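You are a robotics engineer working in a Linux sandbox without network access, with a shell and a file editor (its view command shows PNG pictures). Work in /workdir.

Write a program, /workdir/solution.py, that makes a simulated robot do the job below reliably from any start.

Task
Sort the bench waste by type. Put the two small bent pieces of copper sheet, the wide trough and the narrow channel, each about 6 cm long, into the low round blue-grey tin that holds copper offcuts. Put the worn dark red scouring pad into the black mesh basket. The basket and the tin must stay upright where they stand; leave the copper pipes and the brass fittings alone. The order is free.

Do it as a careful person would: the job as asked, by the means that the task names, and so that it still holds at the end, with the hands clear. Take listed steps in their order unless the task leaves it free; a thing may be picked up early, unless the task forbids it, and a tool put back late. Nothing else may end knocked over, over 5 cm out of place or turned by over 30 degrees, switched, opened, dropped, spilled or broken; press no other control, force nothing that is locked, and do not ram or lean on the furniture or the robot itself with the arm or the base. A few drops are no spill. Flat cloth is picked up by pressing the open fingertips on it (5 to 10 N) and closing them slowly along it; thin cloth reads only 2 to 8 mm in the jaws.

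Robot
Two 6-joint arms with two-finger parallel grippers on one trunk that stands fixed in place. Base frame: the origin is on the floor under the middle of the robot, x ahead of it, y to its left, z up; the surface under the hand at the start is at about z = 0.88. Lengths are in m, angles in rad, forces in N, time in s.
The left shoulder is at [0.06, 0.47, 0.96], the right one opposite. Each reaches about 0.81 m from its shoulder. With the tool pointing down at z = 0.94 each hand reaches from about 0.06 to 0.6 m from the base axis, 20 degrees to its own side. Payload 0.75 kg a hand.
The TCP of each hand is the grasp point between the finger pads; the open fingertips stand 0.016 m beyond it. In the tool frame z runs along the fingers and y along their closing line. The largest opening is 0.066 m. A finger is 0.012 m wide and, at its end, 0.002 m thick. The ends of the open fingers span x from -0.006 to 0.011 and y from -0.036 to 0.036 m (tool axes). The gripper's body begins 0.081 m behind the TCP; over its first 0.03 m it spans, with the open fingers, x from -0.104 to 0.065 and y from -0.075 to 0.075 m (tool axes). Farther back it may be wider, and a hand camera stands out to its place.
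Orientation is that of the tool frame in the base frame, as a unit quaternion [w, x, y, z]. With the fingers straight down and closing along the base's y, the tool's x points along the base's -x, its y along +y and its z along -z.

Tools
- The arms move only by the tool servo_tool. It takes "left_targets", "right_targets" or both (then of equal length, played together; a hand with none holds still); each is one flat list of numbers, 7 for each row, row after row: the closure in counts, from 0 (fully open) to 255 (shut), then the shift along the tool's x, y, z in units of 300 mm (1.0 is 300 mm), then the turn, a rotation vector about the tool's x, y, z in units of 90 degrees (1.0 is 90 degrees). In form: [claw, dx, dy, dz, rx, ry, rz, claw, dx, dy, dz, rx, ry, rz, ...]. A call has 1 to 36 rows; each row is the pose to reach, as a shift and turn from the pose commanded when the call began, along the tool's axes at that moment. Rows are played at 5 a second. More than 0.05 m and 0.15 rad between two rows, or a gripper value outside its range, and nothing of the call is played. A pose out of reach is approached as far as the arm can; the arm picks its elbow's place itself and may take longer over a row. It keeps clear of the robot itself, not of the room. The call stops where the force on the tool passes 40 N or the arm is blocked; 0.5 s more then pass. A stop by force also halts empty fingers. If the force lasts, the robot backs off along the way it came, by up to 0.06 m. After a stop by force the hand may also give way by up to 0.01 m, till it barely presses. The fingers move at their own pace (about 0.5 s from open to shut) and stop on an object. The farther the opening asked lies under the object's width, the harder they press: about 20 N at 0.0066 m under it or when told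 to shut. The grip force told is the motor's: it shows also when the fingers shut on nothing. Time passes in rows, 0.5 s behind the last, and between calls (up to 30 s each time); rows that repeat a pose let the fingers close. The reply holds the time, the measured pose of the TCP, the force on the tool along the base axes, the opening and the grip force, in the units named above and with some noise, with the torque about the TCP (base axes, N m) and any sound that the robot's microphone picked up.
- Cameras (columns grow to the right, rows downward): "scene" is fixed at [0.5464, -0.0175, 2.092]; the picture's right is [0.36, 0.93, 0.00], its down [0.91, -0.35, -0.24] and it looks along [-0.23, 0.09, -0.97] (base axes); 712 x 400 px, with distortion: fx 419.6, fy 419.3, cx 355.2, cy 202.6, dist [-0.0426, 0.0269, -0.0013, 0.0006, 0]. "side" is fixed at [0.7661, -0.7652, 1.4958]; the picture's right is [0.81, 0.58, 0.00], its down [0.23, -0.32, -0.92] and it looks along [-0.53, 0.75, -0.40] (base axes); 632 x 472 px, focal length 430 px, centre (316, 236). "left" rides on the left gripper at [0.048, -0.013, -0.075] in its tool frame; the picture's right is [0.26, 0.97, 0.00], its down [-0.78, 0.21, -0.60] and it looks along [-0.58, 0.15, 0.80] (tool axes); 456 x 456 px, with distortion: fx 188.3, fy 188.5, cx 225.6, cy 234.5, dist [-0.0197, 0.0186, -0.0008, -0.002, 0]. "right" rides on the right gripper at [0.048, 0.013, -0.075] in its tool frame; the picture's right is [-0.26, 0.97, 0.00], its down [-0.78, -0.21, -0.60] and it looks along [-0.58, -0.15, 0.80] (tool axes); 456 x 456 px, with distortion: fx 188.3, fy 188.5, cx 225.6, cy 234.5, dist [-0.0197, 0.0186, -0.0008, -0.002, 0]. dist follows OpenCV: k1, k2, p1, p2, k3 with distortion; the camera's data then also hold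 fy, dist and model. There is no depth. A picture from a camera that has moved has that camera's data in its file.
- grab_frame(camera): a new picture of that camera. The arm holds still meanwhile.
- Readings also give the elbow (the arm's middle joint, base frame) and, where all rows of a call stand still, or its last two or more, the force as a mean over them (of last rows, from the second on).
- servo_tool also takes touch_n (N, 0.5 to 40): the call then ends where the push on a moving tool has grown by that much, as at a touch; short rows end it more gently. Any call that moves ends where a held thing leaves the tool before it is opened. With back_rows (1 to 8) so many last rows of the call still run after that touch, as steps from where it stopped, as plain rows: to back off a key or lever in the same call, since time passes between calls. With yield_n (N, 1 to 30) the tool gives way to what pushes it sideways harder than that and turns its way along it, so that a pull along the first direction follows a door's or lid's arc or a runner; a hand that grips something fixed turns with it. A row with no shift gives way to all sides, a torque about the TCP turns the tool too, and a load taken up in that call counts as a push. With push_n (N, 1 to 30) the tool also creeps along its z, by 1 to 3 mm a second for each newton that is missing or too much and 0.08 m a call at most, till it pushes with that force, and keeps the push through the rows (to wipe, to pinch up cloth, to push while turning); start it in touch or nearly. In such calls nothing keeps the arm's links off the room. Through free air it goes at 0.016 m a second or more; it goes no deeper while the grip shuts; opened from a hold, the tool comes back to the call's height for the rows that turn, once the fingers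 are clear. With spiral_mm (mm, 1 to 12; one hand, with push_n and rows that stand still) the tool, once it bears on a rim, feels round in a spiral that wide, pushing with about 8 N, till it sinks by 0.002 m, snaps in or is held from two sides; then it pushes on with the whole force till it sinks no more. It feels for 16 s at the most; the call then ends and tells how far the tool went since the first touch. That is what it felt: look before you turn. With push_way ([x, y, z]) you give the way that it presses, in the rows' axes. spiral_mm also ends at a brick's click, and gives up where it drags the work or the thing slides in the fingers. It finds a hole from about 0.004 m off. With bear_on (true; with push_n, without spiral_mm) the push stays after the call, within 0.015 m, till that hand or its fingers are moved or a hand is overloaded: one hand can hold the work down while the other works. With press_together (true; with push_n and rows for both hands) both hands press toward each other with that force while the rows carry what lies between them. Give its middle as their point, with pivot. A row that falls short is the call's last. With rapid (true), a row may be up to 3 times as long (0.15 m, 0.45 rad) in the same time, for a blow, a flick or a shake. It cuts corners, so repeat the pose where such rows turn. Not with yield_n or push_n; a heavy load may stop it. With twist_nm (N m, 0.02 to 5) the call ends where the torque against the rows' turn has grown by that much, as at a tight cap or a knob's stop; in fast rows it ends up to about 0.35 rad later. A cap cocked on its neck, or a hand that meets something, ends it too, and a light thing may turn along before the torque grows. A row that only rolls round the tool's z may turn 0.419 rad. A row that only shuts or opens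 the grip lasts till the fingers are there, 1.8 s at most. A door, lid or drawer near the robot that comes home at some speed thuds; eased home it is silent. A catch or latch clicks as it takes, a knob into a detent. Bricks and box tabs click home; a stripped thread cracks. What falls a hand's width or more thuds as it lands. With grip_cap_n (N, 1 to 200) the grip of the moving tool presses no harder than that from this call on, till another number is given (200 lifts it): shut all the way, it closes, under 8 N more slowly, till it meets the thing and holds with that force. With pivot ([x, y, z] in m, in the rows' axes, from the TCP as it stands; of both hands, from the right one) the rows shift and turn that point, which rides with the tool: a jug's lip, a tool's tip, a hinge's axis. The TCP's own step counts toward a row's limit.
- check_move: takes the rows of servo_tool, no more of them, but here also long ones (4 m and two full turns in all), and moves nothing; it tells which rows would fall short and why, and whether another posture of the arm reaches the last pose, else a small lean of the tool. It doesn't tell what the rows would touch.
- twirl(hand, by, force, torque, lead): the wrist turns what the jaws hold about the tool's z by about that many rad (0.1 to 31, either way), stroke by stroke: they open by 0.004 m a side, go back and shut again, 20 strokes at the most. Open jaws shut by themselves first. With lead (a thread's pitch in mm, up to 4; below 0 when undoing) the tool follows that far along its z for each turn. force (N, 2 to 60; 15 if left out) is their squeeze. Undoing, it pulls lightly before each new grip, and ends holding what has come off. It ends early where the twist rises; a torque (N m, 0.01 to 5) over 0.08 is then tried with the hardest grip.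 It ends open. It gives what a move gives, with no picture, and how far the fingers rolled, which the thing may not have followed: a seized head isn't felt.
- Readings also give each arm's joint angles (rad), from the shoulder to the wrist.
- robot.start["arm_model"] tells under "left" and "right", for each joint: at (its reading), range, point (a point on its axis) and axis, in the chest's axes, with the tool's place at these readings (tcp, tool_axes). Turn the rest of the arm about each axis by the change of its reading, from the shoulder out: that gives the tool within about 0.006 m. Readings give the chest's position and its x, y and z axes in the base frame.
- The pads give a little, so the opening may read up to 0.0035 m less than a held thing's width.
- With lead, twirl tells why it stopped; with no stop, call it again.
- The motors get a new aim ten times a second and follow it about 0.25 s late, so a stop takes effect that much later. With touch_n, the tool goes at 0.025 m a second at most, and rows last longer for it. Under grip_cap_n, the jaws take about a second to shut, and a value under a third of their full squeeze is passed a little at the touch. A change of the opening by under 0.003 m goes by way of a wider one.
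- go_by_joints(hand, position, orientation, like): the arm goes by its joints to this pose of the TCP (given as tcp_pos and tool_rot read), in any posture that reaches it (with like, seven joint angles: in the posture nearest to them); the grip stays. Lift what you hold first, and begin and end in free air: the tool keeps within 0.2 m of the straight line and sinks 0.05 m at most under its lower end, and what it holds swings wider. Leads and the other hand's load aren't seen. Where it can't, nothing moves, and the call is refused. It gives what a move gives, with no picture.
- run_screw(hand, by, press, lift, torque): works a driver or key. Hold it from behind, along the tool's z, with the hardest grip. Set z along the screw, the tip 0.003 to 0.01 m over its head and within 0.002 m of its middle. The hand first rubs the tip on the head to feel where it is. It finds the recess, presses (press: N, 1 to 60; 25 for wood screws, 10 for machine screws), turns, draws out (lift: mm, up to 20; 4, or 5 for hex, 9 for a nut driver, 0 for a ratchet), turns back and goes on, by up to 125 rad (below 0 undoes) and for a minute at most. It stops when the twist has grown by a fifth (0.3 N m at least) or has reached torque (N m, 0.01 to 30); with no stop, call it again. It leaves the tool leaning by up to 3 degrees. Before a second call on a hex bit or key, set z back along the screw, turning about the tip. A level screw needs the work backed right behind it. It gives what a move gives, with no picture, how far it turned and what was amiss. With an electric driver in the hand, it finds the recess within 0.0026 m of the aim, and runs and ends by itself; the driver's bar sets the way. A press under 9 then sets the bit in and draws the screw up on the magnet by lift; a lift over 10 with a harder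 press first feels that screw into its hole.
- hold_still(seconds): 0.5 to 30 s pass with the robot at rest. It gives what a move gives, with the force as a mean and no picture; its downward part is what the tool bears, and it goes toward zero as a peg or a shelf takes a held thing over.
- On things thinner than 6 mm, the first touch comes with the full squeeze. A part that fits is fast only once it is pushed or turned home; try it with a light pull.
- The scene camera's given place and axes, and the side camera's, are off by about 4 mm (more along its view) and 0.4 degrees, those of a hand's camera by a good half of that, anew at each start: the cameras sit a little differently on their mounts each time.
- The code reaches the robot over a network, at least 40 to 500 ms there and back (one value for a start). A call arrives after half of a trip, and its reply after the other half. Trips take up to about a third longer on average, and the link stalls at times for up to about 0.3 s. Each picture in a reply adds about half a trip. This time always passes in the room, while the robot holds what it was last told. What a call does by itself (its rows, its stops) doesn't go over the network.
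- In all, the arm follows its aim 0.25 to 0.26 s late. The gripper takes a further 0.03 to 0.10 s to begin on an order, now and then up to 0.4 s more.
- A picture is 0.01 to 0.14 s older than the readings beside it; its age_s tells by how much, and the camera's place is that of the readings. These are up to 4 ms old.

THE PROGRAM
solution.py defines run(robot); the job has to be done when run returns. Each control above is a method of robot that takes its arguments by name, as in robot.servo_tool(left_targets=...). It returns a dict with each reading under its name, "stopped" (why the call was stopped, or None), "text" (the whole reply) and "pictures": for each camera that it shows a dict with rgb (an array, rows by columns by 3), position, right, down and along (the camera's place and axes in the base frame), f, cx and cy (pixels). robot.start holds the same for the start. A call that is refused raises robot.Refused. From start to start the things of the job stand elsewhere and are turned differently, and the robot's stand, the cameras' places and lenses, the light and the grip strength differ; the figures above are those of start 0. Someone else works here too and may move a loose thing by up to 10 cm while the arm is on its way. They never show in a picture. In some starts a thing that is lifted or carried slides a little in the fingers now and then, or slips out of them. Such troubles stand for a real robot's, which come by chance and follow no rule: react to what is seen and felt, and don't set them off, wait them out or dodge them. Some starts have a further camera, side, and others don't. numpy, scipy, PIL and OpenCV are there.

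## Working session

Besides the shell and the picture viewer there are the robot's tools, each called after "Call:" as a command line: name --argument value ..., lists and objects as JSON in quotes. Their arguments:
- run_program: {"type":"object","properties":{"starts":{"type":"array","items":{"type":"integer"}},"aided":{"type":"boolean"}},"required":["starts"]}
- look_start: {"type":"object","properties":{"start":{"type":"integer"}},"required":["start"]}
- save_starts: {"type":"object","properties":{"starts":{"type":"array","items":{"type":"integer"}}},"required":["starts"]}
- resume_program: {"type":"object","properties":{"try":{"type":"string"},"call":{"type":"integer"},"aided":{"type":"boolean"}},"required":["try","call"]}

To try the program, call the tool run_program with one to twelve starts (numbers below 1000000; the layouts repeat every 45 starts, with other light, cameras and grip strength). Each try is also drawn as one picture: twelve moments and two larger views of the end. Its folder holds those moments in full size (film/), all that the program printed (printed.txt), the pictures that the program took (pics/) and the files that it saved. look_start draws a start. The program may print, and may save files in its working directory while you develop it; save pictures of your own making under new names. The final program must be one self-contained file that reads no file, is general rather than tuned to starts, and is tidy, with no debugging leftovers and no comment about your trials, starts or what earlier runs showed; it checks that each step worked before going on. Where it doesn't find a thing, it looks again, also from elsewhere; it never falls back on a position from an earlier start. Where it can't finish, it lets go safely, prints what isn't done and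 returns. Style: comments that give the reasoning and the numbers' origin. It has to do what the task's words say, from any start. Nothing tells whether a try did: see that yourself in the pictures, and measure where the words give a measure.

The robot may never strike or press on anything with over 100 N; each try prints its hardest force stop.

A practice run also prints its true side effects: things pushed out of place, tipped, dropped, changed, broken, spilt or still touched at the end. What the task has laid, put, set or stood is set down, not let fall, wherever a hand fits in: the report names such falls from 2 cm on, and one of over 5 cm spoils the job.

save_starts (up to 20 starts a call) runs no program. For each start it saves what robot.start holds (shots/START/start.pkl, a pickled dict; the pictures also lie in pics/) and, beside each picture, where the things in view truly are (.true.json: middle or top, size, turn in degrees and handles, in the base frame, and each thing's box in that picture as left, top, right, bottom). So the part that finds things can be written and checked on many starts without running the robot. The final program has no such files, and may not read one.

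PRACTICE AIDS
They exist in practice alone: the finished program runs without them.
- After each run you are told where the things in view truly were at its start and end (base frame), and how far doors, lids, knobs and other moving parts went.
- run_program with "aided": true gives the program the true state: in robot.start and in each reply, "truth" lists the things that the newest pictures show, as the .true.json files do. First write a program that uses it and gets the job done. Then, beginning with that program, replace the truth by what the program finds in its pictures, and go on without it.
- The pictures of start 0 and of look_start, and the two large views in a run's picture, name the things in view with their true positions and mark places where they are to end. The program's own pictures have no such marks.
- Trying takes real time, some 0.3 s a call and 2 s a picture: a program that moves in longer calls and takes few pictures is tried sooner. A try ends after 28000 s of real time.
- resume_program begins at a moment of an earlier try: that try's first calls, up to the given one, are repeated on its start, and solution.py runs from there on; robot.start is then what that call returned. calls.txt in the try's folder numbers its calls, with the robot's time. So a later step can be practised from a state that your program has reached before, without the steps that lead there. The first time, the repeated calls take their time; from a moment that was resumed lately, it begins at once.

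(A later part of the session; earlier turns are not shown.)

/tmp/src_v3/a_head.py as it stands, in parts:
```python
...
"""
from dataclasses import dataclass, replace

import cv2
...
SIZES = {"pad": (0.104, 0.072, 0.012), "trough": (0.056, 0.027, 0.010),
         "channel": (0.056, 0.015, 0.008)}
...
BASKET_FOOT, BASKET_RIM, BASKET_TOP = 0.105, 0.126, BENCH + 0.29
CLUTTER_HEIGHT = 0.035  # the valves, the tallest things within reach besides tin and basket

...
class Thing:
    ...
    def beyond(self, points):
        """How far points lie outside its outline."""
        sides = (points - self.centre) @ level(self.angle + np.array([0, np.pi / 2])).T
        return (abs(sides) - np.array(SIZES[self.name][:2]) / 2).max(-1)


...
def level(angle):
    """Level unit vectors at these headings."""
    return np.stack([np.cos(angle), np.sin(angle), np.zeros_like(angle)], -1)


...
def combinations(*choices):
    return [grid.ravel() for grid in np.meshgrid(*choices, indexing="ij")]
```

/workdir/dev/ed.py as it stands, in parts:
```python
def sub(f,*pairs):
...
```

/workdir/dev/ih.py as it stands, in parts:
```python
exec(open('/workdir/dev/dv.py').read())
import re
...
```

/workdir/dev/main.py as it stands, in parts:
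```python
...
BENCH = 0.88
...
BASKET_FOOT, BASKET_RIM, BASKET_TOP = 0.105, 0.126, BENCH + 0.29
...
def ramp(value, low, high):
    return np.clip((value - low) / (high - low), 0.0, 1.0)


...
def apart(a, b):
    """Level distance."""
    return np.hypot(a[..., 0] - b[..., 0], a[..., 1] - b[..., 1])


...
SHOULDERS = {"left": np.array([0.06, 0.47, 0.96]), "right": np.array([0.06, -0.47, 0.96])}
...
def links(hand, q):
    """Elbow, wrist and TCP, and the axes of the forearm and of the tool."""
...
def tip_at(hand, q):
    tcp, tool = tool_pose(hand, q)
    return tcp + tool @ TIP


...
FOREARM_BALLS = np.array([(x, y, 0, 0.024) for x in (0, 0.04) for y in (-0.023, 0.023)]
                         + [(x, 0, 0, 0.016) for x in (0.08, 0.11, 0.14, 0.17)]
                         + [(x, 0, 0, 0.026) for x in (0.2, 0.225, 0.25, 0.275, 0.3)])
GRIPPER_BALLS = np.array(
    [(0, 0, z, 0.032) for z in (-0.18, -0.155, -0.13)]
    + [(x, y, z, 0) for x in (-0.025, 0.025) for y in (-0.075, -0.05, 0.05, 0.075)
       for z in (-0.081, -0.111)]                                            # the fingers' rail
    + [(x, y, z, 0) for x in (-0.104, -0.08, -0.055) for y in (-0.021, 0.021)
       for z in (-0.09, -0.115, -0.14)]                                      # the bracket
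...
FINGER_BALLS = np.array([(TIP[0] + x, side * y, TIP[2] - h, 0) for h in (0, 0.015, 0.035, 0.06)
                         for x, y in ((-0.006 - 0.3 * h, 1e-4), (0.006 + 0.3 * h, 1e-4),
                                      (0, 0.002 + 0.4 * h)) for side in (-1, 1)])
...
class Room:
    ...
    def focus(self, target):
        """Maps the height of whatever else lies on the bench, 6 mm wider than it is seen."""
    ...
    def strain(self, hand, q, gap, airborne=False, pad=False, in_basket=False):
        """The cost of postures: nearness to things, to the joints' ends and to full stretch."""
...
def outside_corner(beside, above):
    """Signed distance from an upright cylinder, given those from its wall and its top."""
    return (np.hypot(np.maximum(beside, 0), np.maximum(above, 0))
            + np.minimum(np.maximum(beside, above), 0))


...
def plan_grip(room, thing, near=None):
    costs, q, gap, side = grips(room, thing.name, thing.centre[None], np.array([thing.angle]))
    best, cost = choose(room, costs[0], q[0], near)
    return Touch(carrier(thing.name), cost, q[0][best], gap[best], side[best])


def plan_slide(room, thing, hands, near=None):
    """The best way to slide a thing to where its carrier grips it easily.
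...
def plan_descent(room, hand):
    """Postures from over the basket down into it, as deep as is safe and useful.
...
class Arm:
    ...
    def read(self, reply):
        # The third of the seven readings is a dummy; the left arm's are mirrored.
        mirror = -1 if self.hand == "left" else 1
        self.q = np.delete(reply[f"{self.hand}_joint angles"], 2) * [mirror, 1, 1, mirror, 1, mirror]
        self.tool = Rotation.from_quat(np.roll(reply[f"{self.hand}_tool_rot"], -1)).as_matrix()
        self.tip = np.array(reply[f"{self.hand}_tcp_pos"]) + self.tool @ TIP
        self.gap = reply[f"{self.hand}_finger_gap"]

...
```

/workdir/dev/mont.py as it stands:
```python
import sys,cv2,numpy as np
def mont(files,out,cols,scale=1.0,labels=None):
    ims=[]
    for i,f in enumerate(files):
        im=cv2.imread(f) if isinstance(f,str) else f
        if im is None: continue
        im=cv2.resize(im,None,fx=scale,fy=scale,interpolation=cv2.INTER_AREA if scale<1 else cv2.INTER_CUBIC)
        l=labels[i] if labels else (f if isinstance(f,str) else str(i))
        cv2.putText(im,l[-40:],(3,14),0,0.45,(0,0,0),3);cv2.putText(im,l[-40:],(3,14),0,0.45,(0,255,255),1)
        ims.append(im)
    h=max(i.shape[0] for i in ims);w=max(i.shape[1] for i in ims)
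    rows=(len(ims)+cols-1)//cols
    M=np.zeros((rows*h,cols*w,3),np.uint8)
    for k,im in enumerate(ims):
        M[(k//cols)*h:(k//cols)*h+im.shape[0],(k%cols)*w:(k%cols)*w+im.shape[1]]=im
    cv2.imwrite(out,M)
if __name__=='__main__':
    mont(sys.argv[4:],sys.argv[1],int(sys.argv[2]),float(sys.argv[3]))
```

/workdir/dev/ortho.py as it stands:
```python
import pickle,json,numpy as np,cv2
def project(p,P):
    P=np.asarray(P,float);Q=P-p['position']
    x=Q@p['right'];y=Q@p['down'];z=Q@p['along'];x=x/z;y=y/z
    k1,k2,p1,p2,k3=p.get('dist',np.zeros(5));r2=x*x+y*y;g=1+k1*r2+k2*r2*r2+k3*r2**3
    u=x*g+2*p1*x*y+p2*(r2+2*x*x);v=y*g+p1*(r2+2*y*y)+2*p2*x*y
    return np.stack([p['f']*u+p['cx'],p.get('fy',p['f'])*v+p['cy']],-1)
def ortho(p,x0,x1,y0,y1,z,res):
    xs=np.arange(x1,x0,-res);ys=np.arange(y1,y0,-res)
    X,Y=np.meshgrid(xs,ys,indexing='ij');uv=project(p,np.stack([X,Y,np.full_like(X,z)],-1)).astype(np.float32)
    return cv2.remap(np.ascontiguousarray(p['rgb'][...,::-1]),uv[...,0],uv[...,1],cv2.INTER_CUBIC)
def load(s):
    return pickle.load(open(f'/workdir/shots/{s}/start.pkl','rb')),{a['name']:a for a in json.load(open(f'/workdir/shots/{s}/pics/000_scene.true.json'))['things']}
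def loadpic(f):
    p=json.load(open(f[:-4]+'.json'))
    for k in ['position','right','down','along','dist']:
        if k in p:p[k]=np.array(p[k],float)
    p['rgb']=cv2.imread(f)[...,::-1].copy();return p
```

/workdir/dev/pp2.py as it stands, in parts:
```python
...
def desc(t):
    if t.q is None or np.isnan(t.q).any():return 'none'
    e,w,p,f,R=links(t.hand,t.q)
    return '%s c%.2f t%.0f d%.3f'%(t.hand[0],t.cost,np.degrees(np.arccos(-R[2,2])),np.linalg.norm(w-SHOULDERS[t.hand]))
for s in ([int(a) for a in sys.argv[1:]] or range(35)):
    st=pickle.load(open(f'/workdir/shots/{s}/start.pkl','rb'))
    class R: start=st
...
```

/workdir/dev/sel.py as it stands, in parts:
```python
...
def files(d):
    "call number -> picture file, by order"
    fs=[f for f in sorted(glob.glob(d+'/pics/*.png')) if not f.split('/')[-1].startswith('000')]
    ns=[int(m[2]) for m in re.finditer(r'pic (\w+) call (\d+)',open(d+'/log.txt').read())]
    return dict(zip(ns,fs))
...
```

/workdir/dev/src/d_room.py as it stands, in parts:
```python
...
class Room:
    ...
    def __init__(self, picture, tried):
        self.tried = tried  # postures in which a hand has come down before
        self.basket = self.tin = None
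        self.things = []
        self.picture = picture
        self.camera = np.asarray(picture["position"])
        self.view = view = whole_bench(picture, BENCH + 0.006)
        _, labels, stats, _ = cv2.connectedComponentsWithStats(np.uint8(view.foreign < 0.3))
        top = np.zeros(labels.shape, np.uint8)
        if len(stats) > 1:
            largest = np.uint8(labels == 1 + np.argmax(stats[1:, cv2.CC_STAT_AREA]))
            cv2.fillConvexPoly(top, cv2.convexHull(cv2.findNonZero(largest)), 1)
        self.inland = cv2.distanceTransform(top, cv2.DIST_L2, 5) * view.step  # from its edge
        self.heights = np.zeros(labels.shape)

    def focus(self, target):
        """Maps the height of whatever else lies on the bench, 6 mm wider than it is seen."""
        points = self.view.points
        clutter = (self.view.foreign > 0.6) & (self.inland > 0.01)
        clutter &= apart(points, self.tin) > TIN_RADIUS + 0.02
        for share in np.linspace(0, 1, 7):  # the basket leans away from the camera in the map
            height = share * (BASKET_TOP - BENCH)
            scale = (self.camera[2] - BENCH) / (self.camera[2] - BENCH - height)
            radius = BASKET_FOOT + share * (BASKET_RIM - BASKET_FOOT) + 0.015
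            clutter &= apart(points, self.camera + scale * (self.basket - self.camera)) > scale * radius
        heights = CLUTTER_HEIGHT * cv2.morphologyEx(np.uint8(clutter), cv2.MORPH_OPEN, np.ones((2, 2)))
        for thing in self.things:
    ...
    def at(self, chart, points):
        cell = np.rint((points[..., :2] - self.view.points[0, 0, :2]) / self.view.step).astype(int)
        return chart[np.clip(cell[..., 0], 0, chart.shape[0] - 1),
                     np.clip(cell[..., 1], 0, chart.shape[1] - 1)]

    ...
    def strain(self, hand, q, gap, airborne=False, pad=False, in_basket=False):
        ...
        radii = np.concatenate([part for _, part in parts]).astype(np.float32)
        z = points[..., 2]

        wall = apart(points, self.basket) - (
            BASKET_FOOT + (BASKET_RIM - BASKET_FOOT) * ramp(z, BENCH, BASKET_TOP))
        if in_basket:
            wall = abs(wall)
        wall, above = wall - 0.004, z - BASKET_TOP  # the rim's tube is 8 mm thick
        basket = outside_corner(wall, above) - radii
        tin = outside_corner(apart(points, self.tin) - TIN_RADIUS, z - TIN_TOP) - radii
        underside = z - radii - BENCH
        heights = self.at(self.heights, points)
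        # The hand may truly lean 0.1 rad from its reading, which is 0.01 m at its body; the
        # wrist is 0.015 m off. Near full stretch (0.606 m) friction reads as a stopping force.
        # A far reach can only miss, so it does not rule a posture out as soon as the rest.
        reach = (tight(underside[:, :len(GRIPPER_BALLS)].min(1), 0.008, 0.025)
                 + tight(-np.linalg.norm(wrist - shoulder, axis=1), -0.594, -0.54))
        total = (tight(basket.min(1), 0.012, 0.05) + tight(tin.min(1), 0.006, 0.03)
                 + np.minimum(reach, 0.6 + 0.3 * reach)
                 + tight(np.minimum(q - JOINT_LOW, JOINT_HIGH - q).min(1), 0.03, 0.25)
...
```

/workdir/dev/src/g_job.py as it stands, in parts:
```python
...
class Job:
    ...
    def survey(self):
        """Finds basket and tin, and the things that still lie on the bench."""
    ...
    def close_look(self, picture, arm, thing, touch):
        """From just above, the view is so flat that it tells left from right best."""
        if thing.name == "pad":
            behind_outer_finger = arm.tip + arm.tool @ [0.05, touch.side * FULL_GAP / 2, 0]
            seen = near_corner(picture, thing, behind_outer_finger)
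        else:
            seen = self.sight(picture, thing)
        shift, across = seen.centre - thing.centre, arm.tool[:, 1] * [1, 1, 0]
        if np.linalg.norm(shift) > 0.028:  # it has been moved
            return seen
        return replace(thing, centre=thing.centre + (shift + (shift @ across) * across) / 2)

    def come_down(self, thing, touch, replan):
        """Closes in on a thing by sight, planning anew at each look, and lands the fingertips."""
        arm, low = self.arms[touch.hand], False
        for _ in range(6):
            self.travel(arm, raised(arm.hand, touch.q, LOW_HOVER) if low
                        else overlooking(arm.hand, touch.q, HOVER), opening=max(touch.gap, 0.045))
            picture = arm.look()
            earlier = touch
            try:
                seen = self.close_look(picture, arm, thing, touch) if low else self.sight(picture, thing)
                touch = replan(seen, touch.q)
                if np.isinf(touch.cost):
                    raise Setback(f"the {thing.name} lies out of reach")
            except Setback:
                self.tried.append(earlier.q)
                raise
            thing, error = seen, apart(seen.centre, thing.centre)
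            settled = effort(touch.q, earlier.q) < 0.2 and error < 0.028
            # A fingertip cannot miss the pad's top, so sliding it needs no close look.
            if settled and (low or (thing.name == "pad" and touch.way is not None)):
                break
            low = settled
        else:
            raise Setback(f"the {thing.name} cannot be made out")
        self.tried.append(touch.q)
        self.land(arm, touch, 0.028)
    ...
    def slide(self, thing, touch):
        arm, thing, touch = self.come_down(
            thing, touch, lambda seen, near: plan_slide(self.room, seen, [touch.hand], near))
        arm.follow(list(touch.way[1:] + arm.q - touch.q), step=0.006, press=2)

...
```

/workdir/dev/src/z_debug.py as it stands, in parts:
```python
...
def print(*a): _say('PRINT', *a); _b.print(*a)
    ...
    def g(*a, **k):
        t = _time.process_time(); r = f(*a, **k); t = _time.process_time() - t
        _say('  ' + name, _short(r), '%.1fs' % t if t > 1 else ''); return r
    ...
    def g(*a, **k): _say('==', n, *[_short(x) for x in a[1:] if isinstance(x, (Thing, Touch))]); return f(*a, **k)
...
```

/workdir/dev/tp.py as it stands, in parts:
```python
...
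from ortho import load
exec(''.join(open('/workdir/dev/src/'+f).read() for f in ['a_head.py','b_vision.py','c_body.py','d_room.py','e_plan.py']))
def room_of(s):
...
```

View /workdir/runs/031_start47/film.png

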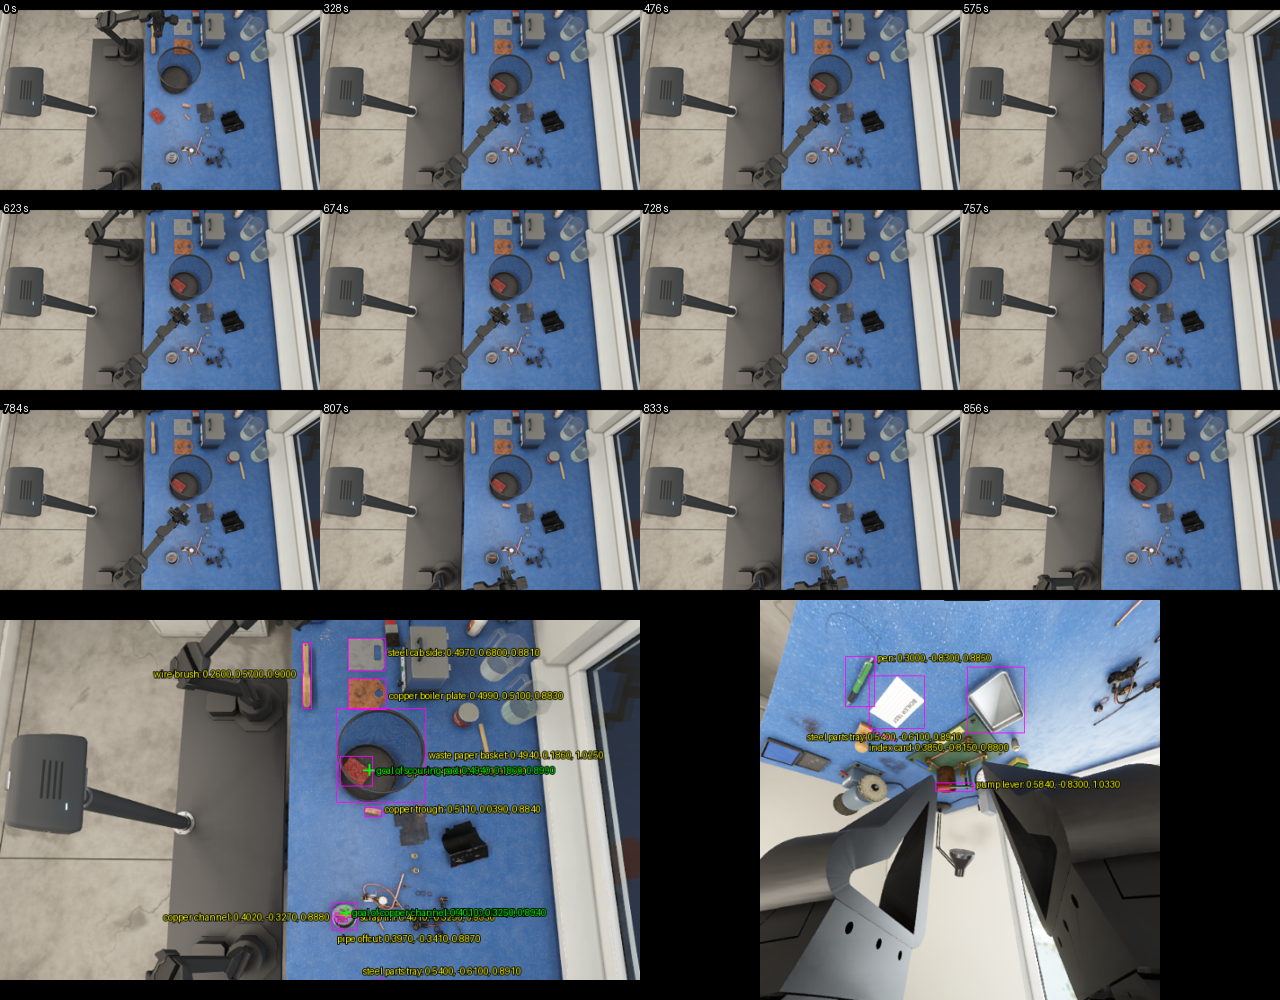

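```bash
cd /workdir; cat dev/src/b_vision.py; cat dev/dv.py dev/at.py
```

```text
# ---------------------------------------------------------------------------------- seeing

def project(picture, points):
    """Pixel columns and rows of points; -1 for those far outside the field of view."""
    ray = points - np.asarray(picture["position"])
    depth = np.maximum(ray @ picture["along"], 1e-6)
    x, y = ray @ picture["right"] / depth, ray @ picture["down"] / depth
    k1, k2, p1, p2, k3 = picture.get("dist", np.zeros(5))
    r2 = np.minimum(x * x + y * y, 3.0)  # beyond 60 degrees the lens model is void
    gain = 1 + k1 * r2 + k2 * r2 ** 2 + k3 * r2 ** 3
    u = x * gain + 2 * p1 * x * y + p2 * (r2 + 2 * x * x)
    v = y * gain + 2 * p2 * x * y + p1 * (r2 + 2 * y * y)
    column = np.where(r2 < 3.0, picture["f"] * u + picture["cx"], -1)
    row = np.where(r2 < 3.0, picture.get("fy", picture["f"]) * v + picture["cy"], -1)
    return column.astype(np.float32), row.astype(np.float32)


def tints(rgb):
    """Warmth (log red/blue), redness (log red/green) and brightness.

    Ratios hardly change with the light; the 8 counts added calm the grain in dark places.
    """
    log = np.log(rgb.astype(np.float32) + 8)
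    return log[..., 0] - log[..., 2], log[..., 0] - log[..., 1], rgb.max(-1).astype(np.float32)


class View:
    """A picture redrawn to scale on a plane, with maps (0 to 1) of what each cell looks like.

    With the colour cast taken out, the blue bench has a warmth of -0.2 (in a sheen) to -0.7,
    grey has 0 and copper 0.2 to 0.45. Copper's redness is under 0.35, the pad's over 0.6.
    """

    def __init__(self, picture, middle, half, step, axes=np.eye(3)):
        self.step = step
        u, v = self.cells(half)
        self.points = middle + u[..., None] * axes[:, 0] + v[..., None] * axes[:, 1]
        image = np.ascontiguousarray(picture["rgb"])
        column, row = project(picture, self.points)
        self.seen = ((column >= 0) & (column <= image.shape[1] - 1)
                     & (row >= 0) & (row <= image.shape[0] - 1))
        warmth, redness, self.light = tints(cv2.remap(image, column, row, cv2.INTER_LINEAR))

        # The robot is dark grey and shows in every picture, which gives the cast.
        all_warmth, all_redness, all_light = tints(image[::3, ::3])
        grey = (abs(all_warmth) < 0.2) & (abs(all_redness) < 0.13) & (all_light < 125)
        if grey.any():
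            warmth -= np.median(all_warmth[grey])
            redness -= np.median(all_redness[grey])

        # The sheen varies over the bench, so each cell is compared with the blue around it.
        blue = self.seen & (warmth < -0.15)
        weight = self.blur(blue, 0.04) + 0.01
        bench_warmth = (self.blur(warmth * blue, 0.04) - 0.004) / weight
        shade = self.light * weight / (self.blur(self.light * blue, 0.04) + 1.5)
        self.foreign = np.where(self.seen, np.maximum(ramp(1 - warmth / bench_warmth, 0.25, 0.7),
                                                      1 - ramp(shade, 0.25, 0.4)), 1.0)
        self.red = ramp(redness, 0.35, 0.55) * self.seen
        self.warm = (ramp(warmth, 0.0, 0.14) * ramp(redness, 0.02, 0.1) * ramp(self.light, 25, 45)
                     * self.seen)
        self.copper = self.warm * ramp(shade, 0.45, 0.75) * (1 - ramp(redness, 0.42, 0.55))
        self.dark = (self.foreign * (1 - ramp(warmth, 0.1, 0.2)) * (1 - ramp(shade, 0.7, 0.9))
                     * self.seen)

    def cells(self, half):
        rows, columns = np.ceil(np.broadcast_to(half, 2) / self.step)
        return np.mgrid[-rows:rows + 1, -columns:columns + 1] * self.step

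    def blur(self, values, sigma):
        return cv2.GaussianBlur(values.astype(np.float32), (0, 0), sigma / self.step)

    @staticmethod
    def mean(values, stencil):
        """The mean of the values under the stencil, for every place of the stencil."""
        padded = np.pad(values.astype(np.float32), len(stencil) // 2, "edge")
        return cv2.matchTemplate(padded, np.float32(stencil / stencil.sum()), cv2.TM_CCORR)

    def fit(self, inside, outside, depth, a, b):
        """How well a shape is filled with `inside` while a 1 cm band round it lacks `outside`.

        depth is the distance beyond its outline; a and b tell its four sides apart. The worst
        side counts extra, so that the end of a handle or a plate's corner does not pass.
        """
        band = (depth > 0.002) & (depth < 0.012)
        sides = [self.mean(outside, band & side) for side in (a > abs(b), -a > abs(b),
                                                              b > abs(a), -b > abs(a))]
        filled = self.mean(inside, ramp(-depth, -self.step / 2, self.step / 2))
        return filled - 0.6 * np.mean(sides, 0) - 0.4 * np.max(sides, 0)

    def discs(self, inside, outside, radius):
        u, v = self.cells(radius + 0.012)
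        return self.fit(inside, outside, np.hypot(u, v) - radius, u, v)

    def rectangles(self, inside, outside, name, angles):
        """For every cell, the best score of that thing's outline and the angle it has then."""
        length, width = SIZES[name][:2]
        u, v = self.cells(np.hypot(length, width) / 2 + 0.017)
        scores = []
        for angle in angles:
            a, b = u * np.cos(angle) + v * np.sin(angle), v * np.cos(angle) - u * np.sin(angle)
            depth = np.maximum(abs(a) - length / 2, abs(b) - width / 2)
            scores.append(self.fit(inside, outside, depth, a / length, b / width))
        return np.max(scores, 0), angles[np.argmax(scores, 0)]

    def peak(self, score, allowed=True):
        """The best cell; the blur finds the middle of a flat top."""
        smooth = np.where(allowed, self.blur(score, 0.002), -np.inf)
        return np.unravel_index(np.argmax(smooth), smooth.shape)

    def on_bench(self, cell):
        return np.append(self.points[cell][:2], BENCH)

    def pieces(self, allowed, outside):
        """The two best matches of a copper piece, the better one first."""
        inside = np.minimum(self.foreign * self.seen, 2 * self.blur(self.copper, 0.003))
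        angles = np.radians(np.arange(0, 180, 10 if self.step > 0.002 else 5))
        fits = {name: self.rectangles(inside, outside, name, angles) for name in PIECES}
        things = []
        for _ in PIECES:
            matches = []
            for name, (score, angle) in fits.items():
                cell = self.peak(score, allowed)
                matches.append(Thing(name, self.on_bench(cell), angle[cell], score[cell]))
            things.append(max(matches, key=lambda thing: thing.score))
            allowed = allowed & (things[-1].beyond(self.points) > 0.008)
        return things

    def pads(self, allowed):
        """The red patch most like the pad in size and squareness, in a list of one or none."""
        things = []
        for outline in cv2.findContours(np.uint8(self.blur(self.red, 0.002) > 0.6),
                                        cv2.RETR_EXTERNAL, cv2.CHAIN_APPROX_SIMPLE)[0]:
            box = cv2.boxPoints(cv2.minAreaRect(outline))[:, ::-1]  # as rows and columns
            cell = tuple(np.clip(np.rint(box.mean(0)).astype(int), 0, np.array(allowed.shape) - 1))
            short, long = sorted(np.diff(box[:3], axis=0) * self.step, key=np.linalg.norm)
            size = np.linalg.norm([long, short], axis=1) + self.step
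            if allowed[cell] and size[1] > 0.03:
                filled = cv2.contourArea(outline) * self.step ** 2 / size.prod()
                score = filled * (1 - 0.6 * abs(np.log(size / SIZES["pad"][:2])).sum())
                things.append(Thing("pad", self.on_bench(cell), np.arctan2(long[1], long[0]), score))
        return sorted(things, key=lambda thing: thing.score)[-1:]


def whole_bench(picture, height):
    """All that the two arms can reach, in cells about as fine as the overhead camera's pixels."""
    return View(picture, np.array([0.48, 0.05, height]), (0.36, 0.7), 0.0025)


def find_basket(picture, last=None):
    """The mesh is hard to see, but its floor is a dark disc and its rim a thin dark ring.

    Either alone can be faint; together they score over 0.45, and anything else under 0.25.
    Given its last place, the basket is taken to be there still unless another fits clearly better.
    """
    foot, rim = [whole_bench(picture, height) if last is None
                 else View(picture, np.append(last[:2], height), 0.27, 0.0025)
                 for height in (BENCH + 0.017, BASKET_TOP)]
    disc = foot.discs(np.maximum(foot.dark, foot.red), foot.foreign, BASKET_FOOT + 0.003)
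    lines = ramp(cv2.morphologyEx(np.log(rim.light + 8), cv2.MORPH_BLACKHAT, np.ones((7, 7))),
                 0.07, 0.3)
    off = abs(np.hypot(*rim.cells(BASKET_RIM + 0.016)) - BASKET_RIM)
    ring = rim.mean(lines, off < 0.003) - rim.mean(lines, abs(off - 0.011) < 0.003)
    score = (disc + cv2.dilate(ring, np.ones((3, 3)))) / 2
    if last is None:
        cell = foot.peak(score)
    else:
        cell = foot.peak(score, apart(foot.points, last) < 0.125)
        if score[cell] < max(score[apart(foot.points, last) < 0.012].max() + 0.08, 0.25):
            return last, score[cell]
    return foot.on_bench(cell), score[cell]


def find_tin(picture):
    """From afar the tin is a grey disc with some copper in it."""
    view = whole_bench(picture, TIN_TOP)
    offcuts = view.mean(view.copper, np.hypot(*view.cells(TIN_RADIUS)) < 0.8 * TIN_RADIUS)
    score = view.discs(view.foreign * (1 - view.red) * view.seen, view.foreign, TIN_RADIUS)
    score -= 0.3 * (1 - ramp(offcuts, 0.0, 0.05))
    cell = view.peak(score)
    return view.on_bench(cell), score[cell]


def tin_below(picture, tin, tip):
    """From the hand over it, the tin is a grey disc with a dark inner wall on the blue bench.

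    The fingers fill the picture below their tips; that part and all copper are left out.
    """
    view = View(picture, tin + (TIN_TOP - BENCH) * UP, 0.16, 0.0015)
    clear = ((project(picture, view.points)[1] < project(picture, tip)[1])
             * view.seen * (1 - view.copper))
    depth = np.hypot(*view.cells(TIN_RADIUS + 0.01)) - TIN_RADIUS

    def share(values, stencil):
        return view.mean(values * clear, stencil) / np.maximum(view.mean(clear, stencil), 0.4)

    score = (share(view.dark, abs(depth + 0.006) < 0.003) + share(view.foreign, depth < 0)
             + share(2 - view.dark - view.foreign, abs(depth - 0.006) < 0.004)) / 2 - 1
    cell = view.peak(score)
    return view.on_bench(cell), score[cell]


def near_corner(picture, pad, near):
    """The pad, shifted so that its corner by that point lies just where the picture has it.

    From low down its far parts are too foreshortened to fit the whole outline.
    """
    inward = level(pad.angle + np.array([0, np.pi / 2]))
    inward *= np.sign(inward @ (pad.centre - near))[:, None]
    corner = pad.centre - np.array(SIZES["pad"][:2]) / 2 @ inward
    view = View(picture, corner, 0.06, 0.001)
    cells = (view.points[view.blur(view.red, 0.001) > 0.4] - corner) @ inward.T
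    cells = cells[cells.max(1) < 0.035]
    if len(cells) < 300:  # a quarter of what the corner fills
        raise Setback("the pad's corner is not where it was")
    return replace(pad, centre=pad.centre + (np.percentile(cells, 2, axis=0) - 0.001) @ inward)


def in_hand(picture, tip, tool):
    """Whether copper or red shows at the fingertips, and how far to their side its middle is."""
    view = View(picture, tip, 0.03, 0.001, tool)
    x, y = view.cells(0.03)
    across = view.warm * (abs(x - 0.004) < 0.008)
    # The fingers hide half of this disc; a held thing fills 0.13 of it or more.
    filled = np.maximum(view.warm, view.red)[np.hypot(x - 0.006, y) < 0.016].mean()
    return filled > 0.1, (across * y).sum() / (across.sum() + 1)


import sys;sys.path.insert(0,'/workdir/dev')
from ortho import loadpic;from mont import mont
import glob
exec(open('/workdir/dev/main.py').read())
def pic(run,n): return loadpic(glob.glob(f'/workdir/runs/{run}*/pics/{n:03d}_*.png')[0])
def show(p,v,maps):
    c,r=project(p,v.points);im=cv2.remap(np.ascontiguousarray(p['rgb'][...,::-1]),c,r,1)
    S=300/im.shape[0];f=lambda m:cv2.resize(np.ascontiguousarray(m[::-1,::-1]),None,fx=S,fy=S,interpolation=cv2.INTER_NEAREST)
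    return [cv2.resize(np.ascontiguousarray(p['rgb'][...,::-1]),(300,300)),f(im)]+[f(np.repeat(np.uint8(255*np.clip(m,0,1))[...,None],3,2)) for m in maps]
# at.py cols size run:call ...  -> montage of whole pictures
import sys,glob;sys.path.insert(0,'/workdir/dev')
import cv2
from sel import files;from mont import mont
ims=[];L=[];S=int(sys.argv[2])
for a in sys.argv[3:]:
    r,ns=a.split(':');F=files('/workdir/runs/'+r.replace('s','_start'))
    for n in ns.split(','):
        im=cv2.imread(F[int(n)]);ims.append(cv2.resize(im,(S,S*im.shape[0]//im.shape[1]),interpolation=cv2.INTER_AREA));L.append(r+':'+n)
mont(ims,'/workdir/view/a.png',int(sys.argv[1]),1,L)
```

```bash
cd /workdir; grep -n "find_basket\|find_tin" runs/031_start47/log.txt | sed -n '1,12p'; grep -n "pic scene" runs/031_start47/log.txt | sed -n '20,24p'; cat dev/sel.py; sed -n '/313.3/,+3p' runs/031_start47/log.txt | head -20; grep -h "disturb\|moved\|mover" -r runs/031_start47/printed.txt | head; head -c 1500 shots/2/pics/000_scene.true.json
```

```text
5:  5.6   find_basket [[0.422 0.225 0.88 ], 0.692] 
6:  5.6   find_tin [[ 0.393 -0.335  0.88 ], 0.885] 
13:  5.6   find_basket [[0.422 0.225 0.88 ], 0.694] 
16: 11.1   find_basket [[0.487 0.175 0.88 ], 0.711] 
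18: 12.9   find_basket [[0.487 0.175 0.88 ], 0.711] 
21: 12.9   find_basket [[0.487 0.175 0.88 ], 0.713] 
25: 16.3   find_basket [[0.487 0.175 0.88 ], 0.709] 
26: 16.3   find_tin [[ 0.393 -0.335  0.88 ], 0.887] 
33: 16.3   find_basket [[0.487 0.175 0.88 ], 0.708] 
36: 21.3   find_basket [[0.487 0.175 0.88 ], 0.708] 
56: 57.3   find_basket [[0.487 0.175 0.88 ], 0.707] 
59: 61.5   find_basket [[0.487 0.175 0.88 ], 0.703] 
124:142.7   pic scene call 77 trough [0.511, 0.039, 0.884] tin [0.401, -0.325, 0.903] channel [0.514, -0.04, 0.884] pad [0.45, 0.193, 0.89] basket [0.494, 0.186, 1.025]
129:151.8   pic scene call 80 trough [0.511, 0.039, 0.884] tin [0.401, -0.325, 0.903] channel [0.514, -0.04, 0.884] pad [0.45, 0.193, 0.89] basket [0.494, 0.186, 1.025]
138:158.1   pic scene call 82 trough [0.511, 0.039, 0.884] tin [0.401, -0.325, 0.903] channel [0.514, -0.04, 0.884] pad [0.45, 0.193, 0.89] basket [0.494, 0.186, 1.025]
145:161.3   pic scene call 85 trough [0.511, 0.039, 0.884] tin [0.401, -0.325, 0.903] channel [0.514, -0.04, 0.884] pad [0.45, 0.193, 0.89] basket [0.494, 0.186, 1.025]
150:175.7   pic scene call 88 trough [0.511, 0.039, 0.884] tin [0.401, -0.325, 0.903] channel [0.514, -0.04, 0.884] pad [0.45, 0.193, 0.89] basket [0.494, 0.186, 1.025]
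# montage of the pictures taken just before log lines matching a word
import sys,glob,re;sys.path.insert(0,'/workdir/dev')
import cv2,numpy as np
from mont import mont
def calls(d,word):
    out=[];last=None
    for l in open(d+'/log.txt'):
        m=re.search(r'pic (\w+) call (\d+)',l)
        if m:last=m
        elif word in l and last and (not out or out[-1][0]!=int(last[2])):out.append((int(last[2]),last[1],l))
    return out
def files(d):
    "call number -> picture file, by order"
    fs=[f for f in sorted(glob.glob(d+'/pics/*.png')) if not f.split('/')[-1].startswith('000')]
    ns=[int(m[2]) for m in re.finditer(r'pic (\w+) call (\d+)',open(d+'/log.txt').read())]
    return dict(zip(ns,fs))
if __name__=='__main__':
    ims=[];L=[];S=int(sys.argv[4])
    for d in sorted(glob.glob('/workdir/runs/'+sys.argv[1]+'*')):
        F=files(d)
        for n,cam,l in calls(d,sys.argv[2]):
            if cam in('scene','side'):continue
            im=cv2.imread(F[n]);ims.append(cv2.resize(im[20:340,68:388],(S,S),interpolation=cv2.INTER_AREA));L.append(d.split('start')[-1]+':'+F[n].split('/')[-1][:3]+' '+re.findall(r'-?\d\.\d\d\d',l.split(sys.argv[2])[1]+'0.000')[-2 if 'tin' in sys.argv[2] else 0])
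    mont(ims,'/workdir/view/a.png',int(sys.argv[3]),1,L)
313.3 r go [ 0.282 -0.581  1.221] err [-4. -2. -2.] dq [-37. -14.  16.  26.  -7. -28.] F [ 2.  1. -9.] g 0.0296 
313.3 == survey
313.3   pic scene call 154 trough [0.511, 0.039, 0.884] tin [0.401, -0.325, 0.903] channel [0.402, -0.327, 0.888] pad [0.45, 0.193, 0.89] basket [0.494, 0.186, 1.025]
313.3   find_basket [[0.487 0.175 0.88 ], 0.692] 
313.3   find_tin [[ 0.393 -0.335  0.88 ], 0.906] 
313.3   pieces [trough(0.5025 0.0300 a170 s0.84), channel(0.4700 0.4850 a160 s0.36)] 
313.3   pads [] 
313.3   plan_grip Touch(none) 
313.3   plan_slide Touch(right c0.73 tilt50 hd48 d0.524 gap0.003 q[ 0.83  0.73  1.25  0.05  0.29 -0.06] by [-0.175  0.   ]) 2.5s
313.3 == slide trough(0.5025 0.0300 a170 s0.84) Touch(right c0.73 tilt50 hd48 d0.524 gap0.003 q[ 0.83  0.73  1.25  0.05  0.29 -0.06] by [-0.175  0.   ])
320.6 r go [ 0.522 -0.376  1.141] err [ 2. -1. -1.] dq [-1.  8. -8. -4.  2.  2.] F [-14.  -4.  -9.] g 0.0449 
320.6   pic scene call 156 trough [0.511, 0.039, 0.884] tin [0.401, -0.325, 0.903] channel [0.402, -0.327, 0.888] pad [0.45, 0.193, 0.89] basket [0.494, 0.186, 1.025]
Looking again: the basket has been moved.
{"time_s": 0.0, "things": [{"name": "copper trough", "centre": [0.511, 0.039, 0.884], "size": [0.048, 0.063, 0.01], "yaw": 105.0, "tilt": 27, "foot_top_z": [0.864, 0.904], "box": [408, 210, 425, 220]}, {"name": "scrap tin", "centre": [0.401, -0.325, 0.903], "size": [0.084, 0.082, 0.045], "yaw": -15.0, "tilt": 0, "foot_top_z": [0.88, 0.925], "box": [380, 317, 408, 346]}, {"name": "copper channel", "centre": [0.514, -0.04, 0.884], "size": [0.057, 0.029, 0.008], "yaw": -61.0, "tilt": 1, "foot_top_z": [0.879, 0.888], "box": [411, 233, 427, 246]}, {"name": "scouring pad", "centre": [0.296, -0.036, 0.886], "corners":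 [[0.355, -0.048, 0.886], [0.287, 0.023, 0.886], [0.237, -0.024, 0.886], [0.305, -0.095, 0.886]], "top_z": 0.892, "box": [336, 223, 373, 259]}, {"name": "waste paper basket", "centre": [0.427, 0.235, 1.025], "size": [0.26, 0.26, 0.29], "yaw": -94.0, "tilt": 0, "foot_top_z": [0.88, 1.17], "box": [349, 86, 444, 192]}, {"name": "wire brush", "centre": [0.26, 0.57, 0.9], "size": [0.266, 0.03, 0.04], "yaw": -88.0, "tilt": 0, "foot_top_z": [0.88, 0.92], "handles": [[0.257, 0.646, 0.913]], "box": [329, 43, 342, 108]}, {"name": "pipe offcut", "centre": [0.397, -0.341, 0.887], "size": [0.034, 0.017, 0.008], "yaw": -15.0, "tilt": 0, "foot_top_z": [0.883, 0.891], "box": [386, 334, 397, 338]}, {"name": "pipe offcut", "centre": [0.402, -0.325, 0.887], "size": [0.034, 0.017, 0.008], "yaw": -15.0, "tilt": 0, "foot_top_z": [0.883, 0.891], "box": [387, 329, 398, 332]}, {"name": "pipe of
```

```bash
cd /workdir; cat > dev/t47.py <<'EOF'
exec(open('/workdir/dev/dv.py').read())
from sel import files
import pickle
F=files('/workdir/runs/031_start47')
p=loadpic(F[154])
st=pickle.load(open('/workdir/shots/2/start.pkl','rb'))
class R: start=st
j=Job(R);j.pieces_in_tin=1;j.pictures=lambda:iter([p]);j.survey();room=j.room
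print(room.things,room.basket)
t=room.things[0];room.focus(t)
def terms(hand,q,gap):
    q=np.atleast_2d(q);elbow, wrist, tcp, forearm, tool = links(hand, q);shoulder=SHOULDERS[hand]
    def placed(balls, origin, axes): return origin[:, None] + balls[:, :3] @ np.swapaxes(axes, 1, 2)
    out={}
    for n,P,r in (('grip',placed(GRIPPER_BALLS,tcp,tool),GRIPPER_BALLS[:,3]),('fore',placed(FOREARM_BALLS,elbow,forearm),FOREARM_BALLS[:,3]),('fing',placed(FINGER_BALLS,tcp,tool),0)):
        z=P[...,2];wall=apart(P,room.basket)-(BASKET_FOOT+(BASKET_RIM-BASKET_FOOT)*ramp(z,BENCH,BASKET_TOP))-0.004
        out[n]=((outside_corner(wall,z-BASKET_TOP)-r).min(1).round(3),(z-r-BENCH).min(1).round(3))
    out['d']=np.linalg.norm(wrist-shoulder,axis=1).round(3);out['q']=q[0].round(2)
    return out
for c in [t.centre,np.array([.511,.0465,.88])]:
    for hands in (['right'],['left']):
        s=plan_slide(room,replace(t,centre=c),hands)
        print(c,hands,s.cost)
        if np.isfinite(s.cost):
            print(terms(s.hand,s.way[::4],0.003),room.strain(s.hand,s.way[::4],0.003), tip_at(s.hand,s.way[-1])-tip_at(s.hand,s.q))
im=np.dstack([room.heights/0.035*255,room.view.foreign*255,room.view.foreign*0]).astype(np.uint8)
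cv2.imwrite('/workdir/view/a.png',cv2.resize(im[::-1,::-1],None,fx=2,fy=2,interpolation=0))
EOF
python dev/t47.py
```

```text
[Thing(name='trough', centre=array([0.5025, 0.03  , 0.88  ]), angle=np.float64(2.9670597283903604), score=np.float32(0.8406145))] [0.4875 0.175  0.88  ]
[0.5025 0.03   0.88  ] ['right'] 0.5179862499815454
{'grip': (array([0.022, 0.039, 0.065, 0.101]), array([0.019, 0.019, 0.019, 0.019])), 'fore': (array([0.148, 0.165, 0.192, 0.226]), array([0.119, 0.119, 0.119, 0.119])), 'fing': (array([0.026, 0.034, 0.062, 0.104]), array([-0.,  0., -0., -0.])), 'd': array([0.545, 0.496, 0.45 , 0.408]), 'q': array([ 0.71,  0.81,  1.1 ,  0.81,  0.61, -1.11])} [0.43798315 0.12366109 0.04246779 0.11443367] [-0.175 -0.025  0.   ]
[0.5025 0.03   0.88  ] ['left'] inf
[0.511  0.0465 0.88  ] ['right'] inf
[0.511  0.0465 0.88  ] ['left'] inf
```

```bash
cd /workdir/dev; cp -r src /tmp/src_v4; PYTHONPATH=. python - <<'EOF'
from ed import sub
sub('a_head.py',"from dataclasses import dataclass, replace\n","from copy import copy\nfrom dataclasses import dataclass, replace\n")
sub('d_room.py',
"        self.heights = np.zeros(labels.shape)\n",
"""        self.heights = np.zeros(labels.shape)
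        self.corner = view.points[0, 0]

    def as_seen(self, thing, seen):
        \"\"\"The room where a hand has it, given one thing as seen from overhead and from that hand.

        The two views differ by up to 0.02 m, for the thing's neighbours just as for the thing.
        \"\"\"
        room, shift = copy(self), seen.centre - thing.centre
        if np.linalg.norm(shift) < MOVED:
            room.basket, room.tin, room.corner = shift + [self.basket, self.tin, self.corner]
        return room
""",
"self.view.points[0, 0, :2]) / self.view.step","self.corner[:2]) / self.view.step",
"""        basket = outside_corner(wall, above) - radii
""",
"""        basket = outside_corner(wall, above) - radii
        if not in_basket:  # a brush low down cannot tip it, so there a gap of 0 is the limit
            basket += np.maximum(0.05 - basket, 0) * 0.24 * (1 - ramp(z, BENCH + 0.05, BENCH + 0.2))
""")
sub('a_head.py',"CLUTTER_HEIGHT = 0.035","MOVED = 0.028  # two views of a thing that differ by more show that it has been moved\nCLUTTER_HEIGHT = 0.035")
sub('g_job.py',
"> 0.028:  # it has been moved\n","> MOVED:\n",
"and error < 0.028","and error < MOVED",
"        arm, low = self.arms[touch.hand], False\n","        arm, surveyed, low = self.arms[touch.hand], thing, False\n",
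"touch = replan(seen, touch.q)","touch = replan(self.room.as_seen(surveyed, seen), seen, touch.q)",
"lambda seen, near: plan_slide(self.room, seen, [touch.hand], near))","lambda room, seen, near: plan_slide(room, seen, [touch.hand], near))",
"""        arm, thing, touch = self.come_down(
            thing, touch, lambda seen, near: plan_grip(self.room, seen, near))
""","""        arm, thing, touch = self.come_down(thing, touch, plan_grip)
""")
EOF
sh build.sh; cd ..; python dev/t47.py
cat > dev/mc.py <<'EOF'
# random moves of basket / things by up to 10 cm: is there a plan?
exec(open('/workdir/dev/dv.py').read())
import pickle,json,time
rng=np.random.default_rng(int(sys.argv[1]));N=int(sys.argv[2])
def desc(t):
    if t.q is None or np.isinf(t.cost):return 'none'
    e,w,p,f,R=links(t.hand,t.q)
    return '%s c%.2f t%.0f d%.3f'%(t.hand[0],t.cost,np.degrees(np.arccos(-R[2,2])),np.linalg.norm(w-SHOULDERS[t.hand]))
def outline(t):
    l,w,_=SIZES[t.name];a,b=combinations(np.linspace(-.5,.5,7)*l,np.linspace(-.5,.5,5)*w)
    return t.centre+a[:,None]*level(np.array(t.angle))+b[:,None]*level(np.array(t.angle+np.pi/2))
bad=tot=0;out=[]
for s in range(int(sys.argv[3]),int(sys.argv[4])):
    st=pickle.load(open(f'/workdir/shots/{s}/start.pkl','rb'))
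    class R: start=st
    j=Job(R);j.pictures=lambda:iter([st['pictures']['scene'],st['pictures']['side']])
    try:j.survey()
    except Setback as e: print(s,e);continue
    room=j.room;things=room.things;b0=room.basket.copy()
    # clutter only
    room.things=list(things);P=room.view.points
    for t in things: room.view.foreign[t.beyond(P)<0.01]=0
    for share in np.linspace(0,1,7):
        sc=(room.camera[2]-BENCH)/(room.camera[2]-BENCH-share*0.29)
        room.view.foreign[apart(P,room.camera+sc*(b0-room.camera))<sc*(0.12+share*0.021)]=0
    room.things=[];room.focus(None);H=room.heights.copy()
    n=0
    for _ in range(400):
        if n>=N:break
        k=rng.integers(len(things)+2)-2;mv=rng.uniform(0.05,0.1)*level(np.array(rng.uniform(0,7)))
        T=[replace(t) for t in things];b=b0.copy()
        if k<0:
            b=b+mv;ring=b+0.11*level(np.linspace(0,7,60))
            if (room.at(H,ring)>0).any() or (room.at(room.inland,ring)==0).any() or apart(b,room.tin)<0.16:continue
        else:
            T[k].centre=T[k].centre+mv;o=outline(T[k])
            if (room.at(H,o)>0).any() or (room.at(room.inland,o)<0.005).any() or apart(o,room.tin).min()<0.05:continue
            if any(u.beyond(o).min()<0.005 for u in T if u is not T[k]):continue
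        if any(apart(outline(t),b).min()<0.112 for t in T):continue
        n+=1;room.basket=b
        if k<0:
            try:plan_descent(room,'left')
            except Setback as e: print(s,'basket',b.round(3),e,flush=True)
        for t in (T if k<0 else [T[k]]):
            if k<0 and apart(t.centre,b)>0.28:continue
            room.things=T;room.focus(t);g=plan_grip(room,t);sl=None;tot+=1
            if g.cost>0.5: sl=plan_slide(room,t,list(SHOULDERS))
            c=min(g.cost,sl.cost if sl else 9)
            if c>0.9:
                print(s,'moved',k,t.name,t.centre[:2].round(3),'a%.0f'%np.degrees(t.angle),'bask',b[:2].round(3),'db %.3f'%apart(t.centre,b),'rR %.2f rL %.2f'%(apart(t.centre,SHOULDERS['right']),apart(t.centre,SHOULDERS['left'])),desc(g),desc(sl),flush=True)
                bad+=c>5
    room.basket=b0
print(bad,tot)
EOF
(OMP_NUM_THREADS=1 python dev/mc.py 0 10 0 18 > /tmp/mc1.txt &  OMP_NUM_THREADS=1 python dev/mc.py 0 10 18 35 > /tmp/mc2.txt; wait); cat /tmp/mc1.txt /tmp/mc2.txt
```

```text
1211 ../main.py
[Thing(name='trough', centre=array([0.5025, 0.03  , 0.88  ]), angle=np.float64(2.9670597283903604), score=np.float32(0.8406145))] [0.4875 0.175  0.88  ]
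[0.5025 0.03   0.88  ] ['right'] 0.48581572609932927
{'grip': (array([0.022, 0.039, 0.065, 0.101]), array([0.019, 0.019, 0.019, 0.019])), 'fore': (array([0.148, 0.165, 0.192, 0.226]), array([0.119, 0.119, 0.119, 0.119])), 'fing': (array([0.026, 0.034, 0.062, 0.104]), array([-0.,  0., -0., -0.])), 'd': array([0.545, 0.496, 0.45 , 0.408]), 'q': array([ 0.71,  0.81,  1.1 ,  0.81,  0.61, -1.11])} [0.35755684 0.0781097  0.04246779 0.11443367] [-0.175 -0.025  0.   ]
[0.5025 0.03   0.88  ] ['left'] inf
[0.511  0.0465 0.88  ] ['right'] 0.8706795952212023
{'grip': (array([0.018, 0.036, 0.065, 0.109]), array([0.009, 0.009, 0.009, 0.009])), 'fore': (array([0.143, 0.161, 0.192, 0.232]), array([0.105, 0.105, 0.105, 0.105])), 'fing': (array([0.012, 0.017, 0.053, 0.104]), array([ 0., -0.,  0.,  0.])), 'd': array([0.552, 0.497, 0.446, 0.4  ]), 'q': array([ 0.71,  0.86,  1.05,  0.96,  0.58, -1.24])} [1.24743424 1.05909497 0.77977323 0.84398723] [-0.2   -0.025  0.   ]
[0.511  0.0465 0.88  ] ['left'] inf
4 moved -2 trough [0.552 0.105] a140 bask [0.499 0.287] db 0.190 rR 0.76 rL 0.61 none l c1.17 t50 d0.597
4 moved -1 trough [0.552 0.105] a140 bask [0.496 0.295] db 0.198 rR 0.76 rL 0.61 none l c0.99 t43 d0.542
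4 moved 1 trough [0.587 0.157] a140 bask [0.438 0.302] db 0.208 rR 0.82 rL 0.61 none none
9 moved 2 trough [0.586 0.042] a130 bask [0.408 0.258] db 0.280 rR 0.73 rL 0.68 none r c0.91 t50 d0.589
13 moved 1 trough [0.599 0.076] a90 bask [0.455 0.202] db 0.191 rR 0.77 rL 0.67 none none
2 187
27 the basket or the tin cannot be found
28 moved 1 trough [0.495 0.187] a120 bask [0.348 0.328] db 0.203 rR 0.79 rL 0.52 none none
28 moved -2 trough [0.528 0.108] a120 bask [0.405 0.313] db 0.239 rR 0.74 rL 0.59 none r c0.96 t55 d0.585
28 moved -1 trough [0.528 0.108] a120 bask [0.348 0.269] db 0.241 rR 0.74 rL 0.59 none r c1.03 t55 d0.586
1 169
```

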